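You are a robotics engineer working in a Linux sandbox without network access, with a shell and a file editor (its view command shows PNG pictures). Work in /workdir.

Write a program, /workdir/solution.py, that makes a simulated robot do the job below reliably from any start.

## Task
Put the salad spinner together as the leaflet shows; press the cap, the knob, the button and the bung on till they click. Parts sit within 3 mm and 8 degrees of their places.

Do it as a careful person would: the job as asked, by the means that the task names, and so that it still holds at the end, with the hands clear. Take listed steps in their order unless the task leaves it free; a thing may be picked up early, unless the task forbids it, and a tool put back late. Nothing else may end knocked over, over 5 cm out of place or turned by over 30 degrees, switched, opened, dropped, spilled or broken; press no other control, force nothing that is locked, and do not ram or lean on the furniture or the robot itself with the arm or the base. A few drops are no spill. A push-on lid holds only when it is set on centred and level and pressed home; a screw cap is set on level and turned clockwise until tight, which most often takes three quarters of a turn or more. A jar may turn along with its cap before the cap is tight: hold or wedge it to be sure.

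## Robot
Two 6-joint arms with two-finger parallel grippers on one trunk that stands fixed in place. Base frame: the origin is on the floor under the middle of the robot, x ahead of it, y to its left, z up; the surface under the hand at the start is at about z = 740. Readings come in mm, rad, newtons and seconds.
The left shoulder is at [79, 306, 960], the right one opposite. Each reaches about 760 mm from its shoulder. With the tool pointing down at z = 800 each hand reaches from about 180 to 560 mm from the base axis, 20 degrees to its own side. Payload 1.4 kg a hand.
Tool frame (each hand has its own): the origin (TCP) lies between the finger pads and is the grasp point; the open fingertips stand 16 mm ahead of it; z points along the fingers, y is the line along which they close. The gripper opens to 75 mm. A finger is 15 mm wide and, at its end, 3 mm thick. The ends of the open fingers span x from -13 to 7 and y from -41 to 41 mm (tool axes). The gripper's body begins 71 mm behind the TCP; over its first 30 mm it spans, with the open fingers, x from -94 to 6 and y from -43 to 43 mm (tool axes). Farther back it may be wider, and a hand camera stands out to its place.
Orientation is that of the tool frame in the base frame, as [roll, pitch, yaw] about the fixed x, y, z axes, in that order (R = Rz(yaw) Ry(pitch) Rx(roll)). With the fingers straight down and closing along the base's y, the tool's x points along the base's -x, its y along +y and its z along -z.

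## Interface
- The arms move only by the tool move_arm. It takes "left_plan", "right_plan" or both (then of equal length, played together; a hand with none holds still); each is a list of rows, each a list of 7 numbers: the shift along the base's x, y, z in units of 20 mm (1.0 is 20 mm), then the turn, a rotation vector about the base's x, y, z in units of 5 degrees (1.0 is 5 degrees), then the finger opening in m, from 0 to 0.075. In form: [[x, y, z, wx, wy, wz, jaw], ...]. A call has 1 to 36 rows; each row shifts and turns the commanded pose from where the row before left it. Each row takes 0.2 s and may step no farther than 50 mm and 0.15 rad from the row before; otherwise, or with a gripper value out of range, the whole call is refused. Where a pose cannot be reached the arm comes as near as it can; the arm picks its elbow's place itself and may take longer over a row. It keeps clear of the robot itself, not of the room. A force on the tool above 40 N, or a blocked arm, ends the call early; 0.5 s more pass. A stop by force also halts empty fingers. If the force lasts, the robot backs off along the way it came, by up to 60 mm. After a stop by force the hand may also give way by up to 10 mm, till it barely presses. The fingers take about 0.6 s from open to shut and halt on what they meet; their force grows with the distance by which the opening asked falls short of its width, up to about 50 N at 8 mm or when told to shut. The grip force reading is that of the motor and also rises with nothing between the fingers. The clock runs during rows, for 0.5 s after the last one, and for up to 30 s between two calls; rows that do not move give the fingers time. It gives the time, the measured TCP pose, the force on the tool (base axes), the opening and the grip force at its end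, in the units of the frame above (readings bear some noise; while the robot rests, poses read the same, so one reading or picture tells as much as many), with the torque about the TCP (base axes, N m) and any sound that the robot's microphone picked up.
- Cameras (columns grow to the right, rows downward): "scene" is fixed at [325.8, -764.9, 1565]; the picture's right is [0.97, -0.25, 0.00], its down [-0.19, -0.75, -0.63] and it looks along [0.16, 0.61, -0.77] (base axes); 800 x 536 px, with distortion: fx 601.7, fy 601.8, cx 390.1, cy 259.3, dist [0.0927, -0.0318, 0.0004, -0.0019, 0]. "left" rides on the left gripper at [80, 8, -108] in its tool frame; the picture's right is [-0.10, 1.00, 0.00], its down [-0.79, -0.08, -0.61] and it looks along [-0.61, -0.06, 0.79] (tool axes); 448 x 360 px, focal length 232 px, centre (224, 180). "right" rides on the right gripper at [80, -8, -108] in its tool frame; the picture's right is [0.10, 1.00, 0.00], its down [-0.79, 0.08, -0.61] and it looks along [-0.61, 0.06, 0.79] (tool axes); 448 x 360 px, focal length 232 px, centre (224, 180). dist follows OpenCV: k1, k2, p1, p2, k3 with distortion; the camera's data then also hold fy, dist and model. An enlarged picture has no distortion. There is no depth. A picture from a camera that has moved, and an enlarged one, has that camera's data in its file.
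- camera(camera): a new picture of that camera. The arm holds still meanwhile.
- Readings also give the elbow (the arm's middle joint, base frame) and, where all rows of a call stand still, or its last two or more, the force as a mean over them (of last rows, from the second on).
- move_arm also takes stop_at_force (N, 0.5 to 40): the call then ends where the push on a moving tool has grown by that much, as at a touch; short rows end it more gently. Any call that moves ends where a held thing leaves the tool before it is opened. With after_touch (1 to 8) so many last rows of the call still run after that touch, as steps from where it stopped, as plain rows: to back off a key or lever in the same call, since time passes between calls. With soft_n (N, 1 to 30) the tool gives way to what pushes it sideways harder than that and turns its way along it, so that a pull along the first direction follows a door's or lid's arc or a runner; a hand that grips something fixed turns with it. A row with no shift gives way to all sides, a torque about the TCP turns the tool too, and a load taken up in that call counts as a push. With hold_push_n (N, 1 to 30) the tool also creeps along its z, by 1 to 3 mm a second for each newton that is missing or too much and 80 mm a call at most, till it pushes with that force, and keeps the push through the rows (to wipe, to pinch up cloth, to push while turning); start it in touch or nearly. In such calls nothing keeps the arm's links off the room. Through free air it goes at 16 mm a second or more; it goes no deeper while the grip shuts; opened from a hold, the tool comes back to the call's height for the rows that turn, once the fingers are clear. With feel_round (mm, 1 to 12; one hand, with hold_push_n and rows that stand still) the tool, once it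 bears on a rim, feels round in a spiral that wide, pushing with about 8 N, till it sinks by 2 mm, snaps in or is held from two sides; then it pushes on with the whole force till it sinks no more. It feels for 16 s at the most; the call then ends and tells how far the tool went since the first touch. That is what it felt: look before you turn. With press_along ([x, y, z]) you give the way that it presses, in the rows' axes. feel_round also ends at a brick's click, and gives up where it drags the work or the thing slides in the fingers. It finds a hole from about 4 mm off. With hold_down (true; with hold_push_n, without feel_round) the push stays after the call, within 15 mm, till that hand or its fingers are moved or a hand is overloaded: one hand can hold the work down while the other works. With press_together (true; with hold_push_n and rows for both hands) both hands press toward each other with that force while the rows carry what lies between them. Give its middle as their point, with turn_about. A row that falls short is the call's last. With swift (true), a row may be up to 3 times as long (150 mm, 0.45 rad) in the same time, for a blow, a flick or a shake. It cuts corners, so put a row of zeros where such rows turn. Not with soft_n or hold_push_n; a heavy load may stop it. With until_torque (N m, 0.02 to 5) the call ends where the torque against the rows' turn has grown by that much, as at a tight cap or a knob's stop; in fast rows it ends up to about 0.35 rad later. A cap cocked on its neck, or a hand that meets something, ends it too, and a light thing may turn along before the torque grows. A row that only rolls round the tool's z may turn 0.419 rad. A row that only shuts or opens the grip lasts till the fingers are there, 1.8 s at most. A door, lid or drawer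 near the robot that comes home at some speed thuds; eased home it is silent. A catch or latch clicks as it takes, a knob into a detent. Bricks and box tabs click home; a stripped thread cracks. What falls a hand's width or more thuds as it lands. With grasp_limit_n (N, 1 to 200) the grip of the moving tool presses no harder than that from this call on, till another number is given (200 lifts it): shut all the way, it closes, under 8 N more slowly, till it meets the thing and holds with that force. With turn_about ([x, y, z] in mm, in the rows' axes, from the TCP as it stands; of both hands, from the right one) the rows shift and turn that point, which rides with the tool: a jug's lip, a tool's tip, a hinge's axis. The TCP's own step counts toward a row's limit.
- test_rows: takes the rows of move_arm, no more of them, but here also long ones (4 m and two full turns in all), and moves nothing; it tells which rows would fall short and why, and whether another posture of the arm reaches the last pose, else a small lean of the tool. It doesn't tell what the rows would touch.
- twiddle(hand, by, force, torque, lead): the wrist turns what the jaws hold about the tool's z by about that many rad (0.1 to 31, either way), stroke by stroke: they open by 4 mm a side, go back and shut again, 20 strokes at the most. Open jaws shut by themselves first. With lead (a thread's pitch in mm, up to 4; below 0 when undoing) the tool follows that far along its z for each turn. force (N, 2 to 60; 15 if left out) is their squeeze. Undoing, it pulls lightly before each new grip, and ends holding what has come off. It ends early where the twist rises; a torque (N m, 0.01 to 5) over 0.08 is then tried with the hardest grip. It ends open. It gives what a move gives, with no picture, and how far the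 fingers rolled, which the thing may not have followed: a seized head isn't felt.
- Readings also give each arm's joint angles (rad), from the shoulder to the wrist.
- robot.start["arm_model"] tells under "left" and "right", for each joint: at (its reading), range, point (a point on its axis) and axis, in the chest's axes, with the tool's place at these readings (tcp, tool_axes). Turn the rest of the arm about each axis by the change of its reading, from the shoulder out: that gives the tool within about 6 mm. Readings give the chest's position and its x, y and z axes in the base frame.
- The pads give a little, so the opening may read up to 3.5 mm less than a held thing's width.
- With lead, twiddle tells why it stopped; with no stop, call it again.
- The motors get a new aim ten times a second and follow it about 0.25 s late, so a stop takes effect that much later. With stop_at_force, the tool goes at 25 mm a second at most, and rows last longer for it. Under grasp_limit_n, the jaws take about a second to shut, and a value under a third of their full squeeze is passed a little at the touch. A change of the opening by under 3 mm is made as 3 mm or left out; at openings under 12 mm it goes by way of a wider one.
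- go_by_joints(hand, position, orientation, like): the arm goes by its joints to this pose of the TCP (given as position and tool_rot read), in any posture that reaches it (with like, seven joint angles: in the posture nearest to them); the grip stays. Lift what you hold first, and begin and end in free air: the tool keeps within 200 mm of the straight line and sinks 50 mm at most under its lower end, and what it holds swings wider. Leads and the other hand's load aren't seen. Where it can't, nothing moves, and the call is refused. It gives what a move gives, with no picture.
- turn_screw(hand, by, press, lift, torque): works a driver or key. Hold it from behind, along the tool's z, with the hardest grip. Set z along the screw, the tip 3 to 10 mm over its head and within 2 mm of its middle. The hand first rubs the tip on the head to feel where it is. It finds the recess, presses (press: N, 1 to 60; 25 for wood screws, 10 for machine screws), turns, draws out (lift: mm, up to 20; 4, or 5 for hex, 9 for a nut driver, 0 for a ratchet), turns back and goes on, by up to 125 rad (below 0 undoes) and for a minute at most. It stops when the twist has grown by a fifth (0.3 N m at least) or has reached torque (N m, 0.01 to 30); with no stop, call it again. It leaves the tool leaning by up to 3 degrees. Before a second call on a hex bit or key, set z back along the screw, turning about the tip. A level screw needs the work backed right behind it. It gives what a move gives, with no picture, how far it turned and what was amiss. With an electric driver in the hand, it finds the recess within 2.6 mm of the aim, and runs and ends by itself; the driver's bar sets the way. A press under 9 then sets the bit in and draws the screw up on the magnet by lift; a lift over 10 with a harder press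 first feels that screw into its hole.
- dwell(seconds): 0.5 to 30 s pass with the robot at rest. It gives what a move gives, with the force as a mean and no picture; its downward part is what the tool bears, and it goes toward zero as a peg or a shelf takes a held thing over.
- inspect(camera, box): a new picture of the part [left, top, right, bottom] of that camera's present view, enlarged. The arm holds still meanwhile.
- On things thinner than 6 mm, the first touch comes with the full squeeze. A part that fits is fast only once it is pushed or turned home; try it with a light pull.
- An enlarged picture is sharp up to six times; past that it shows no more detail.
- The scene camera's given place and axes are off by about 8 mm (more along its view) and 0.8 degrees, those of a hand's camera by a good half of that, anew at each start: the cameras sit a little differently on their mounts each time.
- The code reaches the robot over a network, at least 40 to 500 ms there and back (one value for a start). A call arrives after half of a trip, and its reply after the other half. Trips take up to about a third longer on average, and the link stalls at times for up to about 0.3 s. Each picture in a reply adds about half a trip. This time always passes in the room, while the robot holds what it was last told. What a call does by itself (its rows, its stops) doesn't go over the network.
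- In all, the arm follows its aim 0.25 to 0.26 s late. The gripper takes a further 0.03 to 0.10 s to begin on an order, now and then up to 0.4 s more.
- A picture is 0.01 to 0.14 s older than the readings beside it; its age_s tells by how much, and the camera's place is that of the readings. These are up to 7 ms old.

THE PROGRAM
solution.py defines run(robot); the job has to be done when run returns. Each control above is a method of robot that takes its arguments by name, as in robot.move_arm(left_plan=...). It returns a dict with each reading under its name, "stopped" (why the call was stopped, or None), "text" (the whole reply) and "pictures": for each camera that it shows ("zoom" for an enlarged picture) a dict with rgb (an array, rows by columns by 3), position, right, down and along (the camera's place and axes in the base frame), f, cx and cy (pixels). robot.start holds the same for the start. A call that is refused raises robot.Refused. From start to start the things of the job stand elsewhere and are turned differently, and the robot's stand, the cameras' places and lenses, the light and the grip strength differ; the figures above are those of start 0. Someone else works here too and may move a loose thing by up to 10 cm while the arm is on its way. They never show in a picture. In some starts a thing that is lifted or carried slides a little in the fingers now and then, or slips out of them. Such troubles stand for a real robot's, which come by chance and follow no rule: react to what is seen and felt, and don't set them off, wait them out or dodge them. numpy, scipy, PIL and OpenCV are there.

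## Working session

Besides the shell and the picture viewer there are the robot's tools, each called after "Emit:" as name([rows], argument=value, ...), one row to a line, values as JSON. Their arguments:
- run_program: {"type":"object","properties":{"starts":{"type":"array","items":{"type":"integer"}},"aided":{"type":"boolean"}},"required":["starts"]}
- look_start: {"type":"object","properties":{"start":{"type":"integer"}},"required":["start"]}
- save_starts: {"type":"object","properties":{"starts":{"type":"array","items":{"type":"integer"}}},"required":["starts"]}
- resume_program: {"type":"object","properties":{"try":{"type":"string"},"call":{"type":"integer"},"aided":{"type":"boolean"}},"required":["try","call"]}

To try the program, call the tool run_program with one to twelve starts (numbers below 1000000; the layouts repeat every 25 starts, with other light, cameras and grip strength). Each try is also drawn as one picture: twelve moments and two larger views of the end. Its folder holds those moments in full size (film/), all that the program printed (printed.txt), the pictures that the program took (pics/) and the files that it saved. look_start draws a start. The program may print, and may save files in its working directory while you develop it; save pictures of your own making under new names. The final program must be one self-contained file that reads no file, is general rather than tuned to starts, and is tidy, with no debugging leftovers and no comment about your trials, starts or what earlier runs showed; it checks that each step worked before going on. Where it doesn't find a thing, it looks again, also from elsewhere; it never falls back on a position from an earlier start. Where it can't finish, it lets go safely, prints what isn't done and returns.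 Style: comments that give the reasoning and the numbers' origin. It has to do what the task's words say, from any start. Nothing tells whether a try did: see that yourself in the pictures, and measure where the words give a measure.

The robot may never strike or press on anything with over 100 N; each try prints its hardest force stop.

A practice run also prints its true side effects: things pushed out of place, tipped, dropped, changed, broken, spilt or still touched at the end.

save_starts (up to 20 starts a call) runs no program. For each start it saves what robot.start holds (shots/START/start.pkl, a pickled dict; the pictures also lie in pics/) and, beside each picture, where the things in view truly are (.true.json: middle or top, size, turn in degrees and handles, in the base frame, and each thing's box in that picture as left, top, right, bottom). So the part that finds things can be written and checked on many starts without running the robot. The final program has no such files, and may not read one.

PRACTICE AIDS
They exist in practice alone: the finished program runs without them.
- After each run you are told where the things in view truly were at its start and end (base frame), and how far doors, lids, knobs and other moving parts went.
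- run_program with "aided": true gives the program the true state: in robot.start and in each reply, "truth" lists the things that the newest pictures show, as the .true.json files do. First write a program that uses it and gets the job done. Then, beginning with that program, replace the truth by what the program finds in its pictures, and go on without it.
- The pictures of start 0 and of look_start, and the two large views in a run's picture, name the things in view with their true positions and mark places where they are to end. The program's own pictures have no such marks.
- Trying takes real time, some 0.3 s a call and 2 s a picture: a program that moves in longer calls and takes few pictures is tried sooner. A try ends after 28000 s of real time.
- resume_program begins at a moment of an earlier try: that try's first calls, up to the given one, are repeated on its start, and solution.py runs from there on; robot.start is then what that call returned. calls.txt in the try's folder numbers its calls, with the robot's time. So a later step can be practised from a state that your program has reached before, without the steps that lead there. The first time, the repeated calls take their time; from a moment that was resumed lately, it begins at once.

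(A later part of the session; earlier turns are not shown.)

```bash
cd /workdir && wc -l src/*.py && cat src/10_geometry.py src/20_shapes.py src/30_belief.py
```

```text
   165 src/10_geometry.py
   218 src/20_shapes.py
   214 src/30_belief.py
   214 src/40_fitting.py
   323 src/50_planning.py
   246 src/60_bench.py
   259 src/70_finding.py
   115 src/75_searching.py
   372 src/80_handling.py
   133 src/90_job.py
  2259 total
import contextlib
import functools
import itertools
import re

import cv2
import numpy as np
from scipy.spatial import ConvexHull, cKDTree
from scipy.spatial.transform import Rotation

# ======================================================================================
# Poses (4 x 4 matrices; mm and rad) and the arms' kinematics
# ======================================================================================

UP = np.array([0.0, 0.0, 1.0])
DEG = np.pi / 180


class Trouble(Exception):
    """A step did not work out; the caller may try again."""


def norm(v):
    return np.linalg.norm(v, axis=-1)


def unit(v):
    v = np.asarray(v, float)
    return v / (norm(v)[..., None] + 1e-12)


def wrap(angle):
    return (angle + np.pi) % (2 * np.pi) - np.pi


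def skew(v):
    return np.array([[0, -v[2], v[1]], [v[2], 0, -v[0]], [-v[1], v[0], 0]])


def rotation(vector):
    return cv2.Rodrigues(np.array(vector, float))[0]


def rotation_vector(R):
    return Rotation.from_matrix(R).as_rotvec()


def pose(position=(0, 0, 0), R=None):
    T = np.eye(4)
    T[:3, 3] = position
    if R is not None:
        T[:3, :3] = R
    return T


def about(axis, angle):
    """The pose, or stack of poses, that turns about axis 0, 1 or 2."""
    T = np.tile(np.eye(4), np.shape(angle) + (1, 1))
    i, j = (axis + 1) % 3, (axis + 2) % 3
    T[..., i, i] = T[..., j, j] = np.cos(angle)
    T[..., j, i] = np.sin(angle)
    T[..., i, j] = -np.sin(angle)
    return T


def inverse(T):
    return np.linalg.inv(T)


def put(T, points):
    return np.asarray(points, float) @ T[:3, :3].T + T[:3, 3]


def raised(T, height):
    return pose(UP * height) @ T


def nudged(T, step):
    """T shifted by step[:3] and turned about its own origin by step[3:]."""
    return pose(T[:3, 3] + step[:3], rotation(step[3:]) @ T[:3, :3])


def step_to(goal, T):
    """The step that nudges T into goal."""
    return np.r_[goal[:3, 3] - T[:3, 3], rotation_vector(goal[:3, :3] @ T[:3, :3].T)]


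def lever(offset):
    """Carries a small motion (shift, turn) of a body over to the point at this offset."""
    A = np.eye(6)
    A[:3, 3:] = -skew(offset)
    return A


def both(R):
    """Turns the shift and the turn of a small motion into other axes."""
    return np.kron(np.eye(2), R)


def tilt_of(T):
    return np.arccos(np.clip(T[2, 2], -1, 1))


def yaw_of(T):
    return np.arctan2(T[1, 0], T[0, 0])


def towards(axis):
    """The shortest turn that takes the z axis into this one."""
    side = np.cross(UP, axis)
    side = unit(side) if norm(side) > 1e-6 else np.array([1.0, 0, 0])
    return rotation(side * np.arccos(np.clip(axis[2], -1, 1)))


def leaning(heading, lean):
    """A tool that points down, leaning with its fingers along heading, the camera behind."""
    return about(2, heading) @ about(1, np.pi - lean)


# Lengths and ranges are those of robot.start["arm_model"]. The joints as counted here:
# azimuth, shoulder, elbow bend, wrist pitch, wrist swing, roll.
ARM_BASE = {"left": np.array([60.0, 300, 960]), "right": np.array([60.0, -300, 960])}
SHOULDER_OUT, UPPER_ARM, FOREARM, FOREARM_KINK, WRIST_LINK = 20.0, 264.0, 252.2, 0.2402, 74.0
TCP_FROM_WRIST = np.array([44.0, 0, 165.5])
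# The least bend keeps the arm 5 mm short of straight, where it could not correct its reach.
JOINT_LOW = np.array([-2.0, -1.536, 0.28, -1.536, -1.3, -2.059])
JOINT_HIGH = np.array([2.0, 2.059, 2.81, 1.536, 1.3, 2.059])


def joints_for(side, T, least_bend=0.0):
    """Joint angles for a tool pose or a stack of them. Beyond reach, the arm points that way."""
    wrist = T[..., :3, 3] - T[..., :3, :3] @ TCP_FROM_WRIST - ARM_BASE[side]
    azimuth = np.arctan2(wrist[..., 1], wrist[..., 0])
    local = about(2, -azimuth) @ T
    pitch = np.arctan2(local[..., 0, 2], local[..., 2, 2]) % (2 * np.pi)
    swing = -np.arcsin(np.clip(local[..., 1, 2], -1, 1))
    roll = np.arctan2(local[..., 1, 0], local[..., 1, 1])
    out = norm(wrist[..., :2]) - SHOULDER_OUT - WRIST_LINK * np.sin(pitch)
    up = wrist[..., 2] - WRIST_LINK * np.cos(pitch)
    cosine = (out ** 2 + up ** 2 - UPPER_ARM ** 2 - FOREARM ** 2) / (2 * UPPER_ARM * FOREARM)
    bend = np.arccos(np.clip(cosine, -1, np.cos(least_bend)))
    shoulder = np.arctan2(out, up) - np.arctan2(FOREARM * np.sin(bend),
                                                UPPER_ARM + FOREARM * np.cos(bend))
    return np.stack([azimuth, shoulder, bend, pitch - shoulder - bend - FOREARM_KINK, swing, roll], -1)


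def links_at(side, q):
    """The frames after each of the six joints, and last the tool's."""
    T, frames = pose(ARM_BASE[side]), []
    offsets = [(0, 0, 0), (SHOULDER_OUT, 0, 0), UP * UPPER_ARM, UP * FOREARM, UP * WRIST_LINK, (0, 0, 0)]
    for offset, axis, angle in zip(offsets, (2, 1, 1, 1, 0, 2), q + [0, 0, 0, FOREARM_KINK, 0, 0]):
        T = T @ pose(offset) @ about(axis, angle)
        frames.append(T)
    return frames + [T @ pose(TCP_FROM_WRIST)]


def tool_at(side, q):
    return links_at(side, q)[-1]


def joint_effects(side, q):
    """The tool's small motion (shift, turn) for each joint's."""
    *links, tool = links_at(side, q)
    axes = np.array([T[:3, axis] for T, axis in zip(links, (2, 1, 1, 1, 0, 2))])
    return np.c_[np.cross(axes, tool[:3, 3] - np.array(links)[:, :3, 3]), axes].T

# ======================================================================================
# Shapes: the parts, the boards and the hand
# ======================================================================================


class Turned:
    """Solids of revolution about upright axes, each (x, y, profile).

    A profile lists (radius, height) from the bottom, up the outside and over the top.
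    The circles at the radius `teeth` are those of a gear's jagged rim."""

    def __init__(self, *solids, teeth=None):
        bands, creases, cloud = [], [], []
        for x, y, profile in solids:
            p = np.array(profile, float)
            run = np.diff(p, axis=0)
            normals = unit(run[:, ::-1] * [1, -1])
            bands += [(x, y, *a, *b, *n) for a, b, n in zip(p, p[1:], normals)]
            closed = np.allclose(p[0], p[-1])
            for i, corner in enumerate(p[:len(p) - closed]):
                a, b = normals[i - 1 if i or closed else 0], normals[min(i, len(normals) - 1)]
                bend = np.arctan2(a[0] * b[1] - a[1] * b[0], a @ b)
                if not closed and i in (0, len(p) - 1):
                    bend = np.pi / 2  # an open end meets another solid
                if corner[0] > 0:
                    creases.append((x, y, *corner, *a, *b, bend))
        self.bands, self.creases, self.teeth = np.array(bands), np.array(creases), teeth
        for x, y, r0, z0, r1, z1, _, _ in bands:
            gap = np.clip(max(r0, r1) / 7, 3, 9)
            for share in np.linspace(0, 1, int(np.hypot(r1 - r0, z1 - z0) / gap) + 2):
                r = r0 + share * (r1 - r0)
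                a = np.linspace(0, 2 * np.pi, int(2 * np.pi * r / gap) + 1, endpoint=False)
                cloud += zip(x + r * np.cos(a), y + r * np.sin(a), 0 * a + z0 + share * (z1 - z0))
        # The outward-facing bands' hulls together make the silhouette.
        ring = about(2, np.arange(0, 360, 15) * DEG)[:, :3, 0]
        self.hulls = [np.r_[r0 * ring + (x, y, z0), r1 * ring + (x, y, z1)]
                      for x, y, r0, z0, r1, z1, outward, _ in bands if outward > 0.05]
        self.cloud = np.unique(np.round(cloud, 2), axis=0)
        self.radius, self.height = norm(self.cloud[:, :2]).max(), self.cloud[:, 2].max()
        self.middle = UP * self.height / 2
        self.size = np.hypot(self.radius, self.height / 2)
        self.large = self.radius > 20

    def top(self, points):
        """The height of the upper surface over or under each point, leaving out pins and sockets."""
        _, _, r0, z0, r1, z1, _, _ = self.bands[(self.bands[:, 7] > 0.05) & (self.bands[:, 2] > 15)].T
        share = (norm(points[:, None, :2]) - r0) / (r1 - r0)
        heights = z0 + np.clip(share, 0, 1) * (z1 - z0)
        return np.where((share >= 0) & ((share <= 1) | (r1 < 15)), heights, -np.inf).max(1)

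    def blocks(self, points, eye):
        """Which of the lines from the points to the eye run through the shape."""
        x0, y0, r0, z0, r1, z1 = self.bands[:, :6].T
        x, y, z = points[:, :1] - x0, points[:, 1:2] - y0, points[:, 2:] - z0
        dx, dy, dz = unit(eye - points).T[..., None]
        flat = z0 == z1
        with np.errstate(all="ignore"):
            t = -z / dz
            r = np.hypot(x + t * dx, y + t * dy)
            hit = flat & (t > 0) & ((r - r0) * (r - r1) <= 0)
            slope = (r1 - r0) / np.where(flat, 1, z1 - z0)
            r = r0 + slope * z
            a, b = dx * dx + dy * dy - (slope * dz) ** 2, x * dx + y * dy - r * slope * dz
            root = np.sqrt(b * b - a * (x * x + y * y - r * r))
            for t in ((-b - root) / a, (-b + root) / a):
                share = (z + t * dz) / (z1 - z0)
                hit |= ~flat & (t > 0) & (share >= 0) & (share <= 1)
        return hit.any(1)

    def edges(self, eye, gap):
        """Points on the creases and outlines that the eye sees, their tangents, and their
        outward normals (zero where the edge is no outline)."""
        creases = self.creases
        if self.teeth and gap < 1.5:  # so fine a look would see the single teeth
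            creases = creases[creases[:, 2] != self.teeth]
        counts = np.clip(2 * np.pi * creases[:, 2] / gap, 10, 240).astype(int)
        a = np.concatenate([np.arange(n) * 2 * np.pi / n for n in counts])
        c = np.repeat(creases, counts, axis=0)
        out = np.c_[np.cos(a), np.sin(a), 0 * a]
        points = out * c[:, 2:3] + c[:, [0, 1, 3]]
        sides = out * c[:, 4:5] + UP * c[:, 5:6], out * c[:, 6:7] + UP * c[:, 7:8]
        one, other = ((side * (eye - points)).sum(1) > 0 for side in sides)
        outline = (one != other) & (c[:, 8] > 0)
        sharp = np.abs(c[:, 8]) > 32 * DEG  # a softer bend shows only as an outline
        rows = [np.c_[points, -out[:, 1], out[:, 0], 0 * a, sum(sides), outline][outline | one & other & sharp]]
        for x, y, r0, z0, r1, z1, nr, nz in self.bands[self.bands[:, 6] > 0.05]:
            grazing = (r0 - nz * (eye[2] - z0) / nr) / np.hypot(eye[0] - x, eye[1] - y)
            if abs(grazing) >= 1:
                continue
            n = int(np.clip(np.hypot(r1 - r0, z1 - z0) / gap, 1, 40))
            for a in np.arctan2(eye[1] - y, eye[0] - x) + np.arccos(grazing) * np.array([-1, 1]):
                out = np.array([np.cos(a), np.sin(a), 0])
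                run = out * (r1 - r0) + UP * (z1 - z0)
                rows.append(np.c_[out * r0 + (x, y, z0) + (np.arange(n)[:, None] + 0.5) / n * run,
                                  np.tile(np.r_[run, out * nr + UP * nz, 1], (n, 1))])
        rows = np.vstack(rows)
        rows = rows[~self.blocks(rows[:, :3] + 0.15 * rows[:, 6:9], eye)]
        return rows[:, :3], unit(rows[:, 3:6]), rows[:, 6:9] * rows[:, 9:]


class Wire:
    """Straight edges along paths of points."""

    def __init__(self, *paths):
        self.lines = [pair for path in paths for pair in itertools.pairwise(np.array(path, float))]
        self.middle = np.mean(self.lines, axis=(0, 1))
        self.size = norm(np.array(self.lines) - self.middle).max()

    def edges(self, eye, gap):
        rows = [np.r_[a + share * (b - a), unit(b - a)] for a, b in self.lines
                for share in np.linspace(0, 1, int(norm(b - a) / gap) + 3)[1:-1]]
        rows = np.array(rows)
        return rows[:, :3], rows[:, 3:], 0 * rows[:, 3:]


def lathe(*profile, teeth=None):
    return Turned((0, 0, profile), teeth=teeth)


def pin(x, y, radius, foot, top):
    return x, y, [(radius, foot), (radius, top - 1), (radius - 1, top), (0, top)]


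def dome(radius, foot):
    return [(radius, foot), (0.93 * radius, foot + 1.1), (0.78 * radius, foot + 1.9), (0.45 * radius, foot + 2.7),
            (0, foot + 3)]


def socket(x, outer, inner, foot, top):
    return x, 0, [(outer, foot), (outer, top), (inner + 1, top), (inner, top - 1), (inner, foot)]


# The parts' measures come from enlarged pictures of them.
PLANET_PINS = [25.5 * np.array([np.cos(a), np.sin(a)]) for a in np.radians([90, 210, 330])]
BRAKE_X, BUNG_X, CRANK_X = -73.0, 73.0, 33.0
SHAPES = {
    "bowl": lathe((0, 0), (66, 0), (72, 5), (90, 100), (87, 100), (68.5, 5), (3.5, 5), (3.5, 30), (0, 30)),
    "basket": lathe((4.5, 0), (62, 0), (78, 78), (76, 78), (60.7, 4), (9, 4), (9, 20),
                    (4.5, 20), (4.5, 0)),
    "plate": lathe((0, 0), (72, 0), (72, 5.3), (79, 5.3), (79, 8.3), (5.95, 8.3), (5.95, 73.1), (5, 74.3), (0, 74.3)),
    "lid": Turned((0, 0, [(6.7, 8), (92, 8), (92, 0), (95, 0), (95, 11), (53, 11), (53, 23),
                          (49, 23), (48, 22), (48, 11), (6.7, 11), (6.7, 8)]),
                  socket(BRAKE_X, 11, 6.4, 11, 25), socket(BUNG_X, 14.5, 10.8, 11, 19),
                  *[pin(x, y, 3, 11, 27) for x, y in PLANET_PINS]),
    "sun": lathe((6.5, 0), (11.8, 0), (11.8, 10), (9.4, 10), (9.4, 19), (6.5, 19), (6.5, 0), teeth=11.8),
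    "planet": lathe((3.5, 0), (16.4, 0), (16.4, 10), (7, 10), (7, 19), (3.5, 19), (3.5, 0), teeth=16.4),
    "wheel": Turned((0, 0, [(6.7, 0), (47, 0), (47, 25), (12, 25), (12, 37), (6.7, 37), (6.7, 0)]),
                    pin(CRANK_X, 0, 4, 25, 41)),
    "collar": lathe((6.5, 0), (11, 0), (11, 9), (6.5, 9), (6.5, 0)),
    "knob": lathe((0, 17), (4.3, 17), (4.3, 0), (7.8, 0), (7.8, 17.7), (11.4, 30), (11.4, 44), (6.9, 49), (0, 49)),
    "cap": lathe((0, 9), (6.4, 9), (6.4, 0), (12, 0), *dome(12, 12)),
    "plunger": lathe((0, 0), (5, 0), (6, 1), (6, 22.4), (5, 23.4), (0, 23.4)),
    "button": lathe((0, 17), (11.4, 17), (11.4, 0), (15, 0), *dome(15, 20)),
    "bung": lathe((0, 0), (9.3, 0), (10.5, 1.2), (10.5, 6), (14.5, 6), (14.5, 9), (6.5, 9), (6.5, 22),
                  (5.5, 23), (0, 23)),
}
REVERSIBLE = "collar", "plunger"  # the same either way up
TABLE_Z, BOARD_Z = 740.0, 748.0
BOARD_HALF = np.array([167.5, 150.0])
BOARD = Wire([(x, y, 0) for x, y in BOARD_HALF * [(1, 1), (1, -1), (-1, -1), (-1, 1), (1, 1)]])


class Convex:
    """The hull of some points, thought larger by pad."""

    def __init__(self, points, pad=0.0):
        hull = ConvexHull(np.array(points, float))
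        self.corners, self.pad = hull.points[hull.vertices], pad
        self.planes = np.unique(np.round(hull.equations, 4), axis=0)
        self.middle = (self.corners.min(0) + self.corners.max(0)) / 2
        self.size = norm(self.corners - self.middle).max() + pad

    def distance(self, points):
        """A lower bound of each point's distance, negative inside."""
        return (points @ self.planes[:, :3].T + self.planes[:, 3]).max(1) - self.pad

    def blocks(self, points, eye, margin):
        above = points @ self.planes[:, :3].T + self.planes[:, 3] - margin
        rate = (eye - points) @ self.planes[:, :3].T
        crossing = -above / np.where(rate == 0, 1e-9, rate)
        return np.where(rate < 0, crossing, 0).max(1, initial=0) < np.where(rate < 0, 1, crossing).min(1, initial=1)


def box(xs, ys, zs, pad=0.0):
    return Convex(list(itertools.product(xs, ys, zs)), pad)


# A finger as its own camera shows it: (z, x of its slanting back, thickness). Its front
# edge runs straight at x = 6. The pad grips about the point PAD.
FINGER = [(13.2, -7.1, 3.0), (-11.8, -28.6, 7.6), (-45.5, -57.7, 21.9), (-71, -72, 26)]
PAD = np.array([-1.5, 0, 10])
HAND_BODY = box((-94, 6), (-43, 43), (-101, -71), 3)  # as the robot's description gives it
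WRIST = Convex([(x, y, z) for z, r in ((-101, 32), (-190, 62), (-275, 62))
                for x in (-44 - r, -44 + r) for y in (-r, r)], 3)
BOOM = box((-15, 80), (-12, 12), (-126, -112), 3)
CAMERA_BOX = box((72, 101), (-19, 19), (-131, -102), 3)
SIGHT = Convex([(x, y, z) for x, z, r in ((70, -90, 3), (14, -8, 7)) for y in (-r, r) for x in (x - r, x + r)])  # camera to pads
ARM_LINK = box((-55, 55), (-45, 45), (-40, 300))


@functools.cache
def hand_pieces(width):
    """Convex pieces of the hand at this opening, in the tool's frame; the fingers come first."""
    pieces = []
    for side in (1, -1):
        rings = [[(x, side * (width / 2 + y), z) for x in (6, back) for y in (0, thick)]
                 for z, back, thick in FINGER]
        tip = [(6, side * (width / 2 + y), 16) for y in (0, 2.5)]
        pieces += [Convex(tip + rings[0] + rings[1]), Convex(rings[1] + rings[2] + rings[3])]
    return pieces + [HAND_BODY, WRIST, BOOM, CAMERA_BOX]


def finger_edges(width):
    """The edges of the open fingers that their own camera sees best."""
    paths = [[(6, 2.5, 16), (6, 7.6, -11.8), (6, 21.9, -45.5)],
             [(4.7, 0.13, 16), (-7.1, -0.35, 13.2), (-36.5, 1.2, -20.9)]]
    return Wire(*[[(x, side * (width / 2 + y), z) for x, y, z in path] for path in paths for side in (1, -1)])

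# ======================================================================================
# What is believed of the cameras, arms and things: one Kalman filter over them all
# ======================================================================================


def spread(shift, turn):
    """Standard deviations of a pose, from mm and degrees (each one figure or three)."""
    return np.r_[np.broadcast_to(shift, 3), np.broadcast_to(turn, 3) * DEG]


class Belief:
    """The joint covariance of the errors of all members."""

    def __init__(self):
        self.cov, self.members = np.zeros((0, 0)), []

    def join(self, member, sigma):
        start = len(self.cov)
        self.cov = np.pad(self.cov, (0, len(sigma)))
        self.members.append(member)
        slot = slice(start, len(self.cov))
        self.cov[slot, slot] = np.diag(np.square(sigma))
        return slot

    def fade(self, slot, keep, sigma):
        """Keeps a share of what is known of these errors, and adds fresh ones."""
        self.cov[slot] *= np.reshape(keep, (-1, 1))
        self.cov[:, slot] *= keep
        self.cov[slot, slot] += np.diag(np.square(sigma))

    def learn(self, J, info, pull):
        """Takes in a measurement of J @ errors, as its information and information @ value."""
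        gain = self.cov @ J.T @ inverse(np.eye(len(J)) + info @ J @ self.cov @ J.T)
        self.cov -= gain @ info @ J @ self.cov
        self.cov = (self.cov + self.cov.T) / 2
        for member in self.members:
            member.correct((gain @ pull)[member.slot])

    def between(self, origin, frame):
        """The frame's pose in origin's, and how that depends on the errors."""
        (A, JA), (B, JB) = origin.frame(), frame.frame()
        return inverse(A) @ B, both(A[:3, :3].T) @ (JB - lever(B[:3, 3] - A[:3, 3]) @ JA)


class Frame:
    """An uncertain pose, relative to a parent or to the room."""

    def __init__(self, belief, local, sigma, parent=None):
        self.belief, self.local, self.parent = belief, local, parent
        self.slot = belief.join(self, sigma)

    @property
    def pose(self):
        return self.parent.pose @ self.local if self.parent else self.local

    def frame(self):
        """The pose in the room, and its small motion for each error in the belief."""
        P, J = self.parent.frame() if self.parent else (np.eye(4), np.zeros((6, len(self.belief.cov))))
        J = lever(P[:3, :3] @ self.local[:3, 3]) @ J
        J[:, self.slot] += both(P[:3, :3])
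        return P @ self.local, J

    def correct(self, step):
        self.local = nudged(self.local, step)

    def attach(self, parent):
        """Lets it ride on another parent from where it is."""
        self.local, J = self.belief.between(parent, self) if parent else self.frame()
        self.parent = parent
        self.belief.cov[self.slot] = J @ self.belief.cov
        self.belief.cov[:, self.slot] = self.belief.cov @ J.T

    def doubt(self, sigma):
        """It may have moved by so much, in its parent's axes."""
        self.belief.fade(self.slot, 1.0, sigma)

    def reset(self, local, sigma, parent=None):
        self.local, self.parent = local, parent
        self.belief.fade(self.slot, 0.0, sigma)


class Thing(Frame):
    def __init__(self, belief, kind, name=None):
        super().__init__(belief, np.eye(4), np.zeros(6))
        self.kind, self.name, self.shape = kind, name or kind, SHAPES.get(kind, BOARD)
        self.known = False  # whether its pose means anything

    @property
    def middle(self):
        return put(self.pose, self.shape.middle)

    def rides_on(self, frame):
        return self is frame or isinstance(self.parent, Thing) and self.parent.rides_on(frame)

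    def lose(self):
        """It is no longer where it was thought to be; that place is kept as a hint."""
        self.attach(None)
        self.known = False

    def loosen(self, share=1.0, alone=False):
        """Allows that it has been nudged, alone or with what it rides on."""
        if isinstance(self.parent, Arm):  # the pads hold it along y, but let it slide and swivel
            self.doubt(share * spread((2, 0.3, 2), (1.5, 6, 1.5)))
        elif self.parent:  # on its guide it has a few tenths of play, and spins
            self.doubt(share * spread((0.5, 0.5, 1), (0.7, 0.7, 7)))
        else:
            self.doubt(share * spread((2.5, 2.5, 0.3), (0.3, 0.3, 4)))
        if self.parent and not alone:
            self.parent.loosen(share)


def stated_pose(picture):
    axes = np.c_[picture["right"], picture["down"], picture["along"]]
    return pose(picture["position"], Rotation.from_matrix(axes).as_matrix())


class Camera(Frame):
    def __init__(self, belief, name, picture, sigma, arm=None):
        self.mount = inverse(arm.read) @ stated_pose(picture) if arm else stated_pose(picture)
        super().__init__(belief, self.mount, sigma, arm)
        self.name, self.f, self.centre = name, picture["f"], np.array([picture["cx"], picture["cy"]])
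        self.extent = np.array(picture["rgb"].shape[1::-1])
        self.distortion = np.array(picture.get("dist", np.zeros(5)), float)


class Arm:
    """An arm's readings, and the model of where its tool truly is.

    The truth differs from the readings by an offset in each joint, a sag that grows with
    the joint's lever arm, gear play, a shift of the arm's base, a shift of the fingers on
    the flange, and a small rest that changes as the arm travels. The sizes below are those
    that the hand cameras show when they look at the same things from many postures."""

    OFFSET, SAG, PLAY, BASE, FLANGE, REST = (slice(0, 6), slice(6, 12), slice(12, 18),
                                             slice(18, 21), slice(21, 24), slice(24, 30))
    BACKLASH = np.array([0.08, 0, 0, 0, 0.12, 0.07]) * DEG
    PLAY_SIGMA = np.array([0.04, 0.02, 0.02, 0.04, 0.06, 0.05]) * DEG
    REST_SIGMA = spread(0.7, 0.13)
    # Friction keeps each joint so far behind its aim, as the readings after small steps show.
    LAG = np.array([1.2, 4.8, 3.3, 11, 8.6, 12]) / 1000

    def __init__(self, belief, side, start):
        self.belief, self.side, self.errors = belief, side, np.zeros(30)
        self.slot = belief.join(self, np.r_[
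            np.array([0.4, 1, 1.7, 2.5, 1.2, 1.7]) * DEG, np.array([0, 0.6, 1.2, 0.8, 0.8, 0]) * DEG,
            self.PLAY_SIGMA, [9, 6, 6], [1, 0.7, 1], self.REST_SIGMA])
        self.read, self.lash, self.lag, self.load = None, np.zeros(6), np.zeros(6), None
        self.take_reading(start)
        self.jaw = 75.0  # the opening asked for
        # The hand cameras sit some 4 mm and 0.4 degrees off their stated mounts.
        self.camera = Camera(belief, side, start["pictures"][side], spread(4.5, 0.4), self)

    def take_reading(self, reply):
        self.width, self.force = reply[self.side + "_width"], np.array(reply[self.side + "_contact_force"])
        self.take_pose(pose(reply[self.side + "_position"],
                            Rotation.from_euler("xyz", reply[self.side + "_tool_rot"]).as_matrix()))

    def take_pose(self, read):
        q = joints_for(self.side, read)
        if self.read is not None:
            self.lash = np.clip(self.lash - (q - self.q), -self.BACKLASH, self.BACKLASH)
            step = step_to(read, self.read)
            self.forget(self.PLAY, np.maximum(np.abs(q - self.q) - 0.001, 0) / 0.006, self.PLAY_SIGMA)
            self.forget(self.REST, np.full(6, norm(step[:3]) / 200 + norm(step[3:]) / 0.8), self.REST_SIGMA)
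        self.read, self.q = read, q
        self.correct(0)

    def aims(self, poses):
        """The poses to ask for, so that the tool reads these: before a joint turns back, its aim
        has to cross the lag to the other side."""
        aims, last, q, extra = [], self.read, self.q, np.zeros(6)
        for T in poses:
            turn = joints_for(self.side, T) - q
            slack = np.where(np.abs(turn) > 0.001, np.sign(turn) * self.LAG - self.lag, 0)
            self.lag, extra = np.clip(self.lag + slack + turn, -self.LAG, self.LAG), extra + slack
            aims += [nudged(end, joint_effects(self.side, at) @ extra) for end, at in ((last, q), (T, q + turn))]
            last, q = T, q + turn
        return aims

    def forget(self, part, travel, sigma):
        keep = np.exp(-travel)
        self.errors[part] *= keep
        start = self.slot.start
        self.belief.fade(slice(start + part.start, start + part.stop), keep, sigma * np.sqrt(1 - keep ** 2))

    def loosen(self, share=1.0):
        """Allows that the tool is farther off than the model has it, as under a push."""
        self.belief.fade(slice(self.slot.start + self.REST.start, self.slot.stop), 1.0, 3 * share * self.REST_SIGMA)

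    def correct(self, step):
        self.errors += step
        self.effects = joint_effects(self.side, self.q)
        # Lever arms of the hand's weight, which acts near the wrist, in units of its reach.
        weight = lever(self.read[:3, :3] @ [-30, 0, -120]) @ self.effects
        self.levers = weight[2] / [1, 400, 400, 120, 60, 1]
        e = self.errors
        self.bias = e[self.OFFSET] + e[self.SAG] * self.levers + e[self.PLAY] + self.lash
        self.pose = nudged(self.truly(self.q), e[self.REST])

    def truly(self, q):
        """The tool's true pose when the joints read q."""
        return pose(self.errors[self.BASE]) @ tool_at(self.side, q + self.bias) @ pose(self.errors[self.FLANGE])

    def joints(self, T, least_bend=0.0):
        """The joints' readings at a true tool pose, or at a stack of them."""
        T = pose(-self.errors[self.BASE]) @ T @ pose(-self.errors[self.FLANGE])
        return joints_for(self.side, T, least_bend) - self.bias

    def frame(self):
        J = np.zeros((6, len(self.belief.cov)))
        J[:, self.slot] = np.c_[self.effects, self.effects * self.levers, self.effects, np.eye(6, 3),
                                both(self.pose[:3, :3])[:, :3], np.eye(6)]
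        return self.pose, J
```

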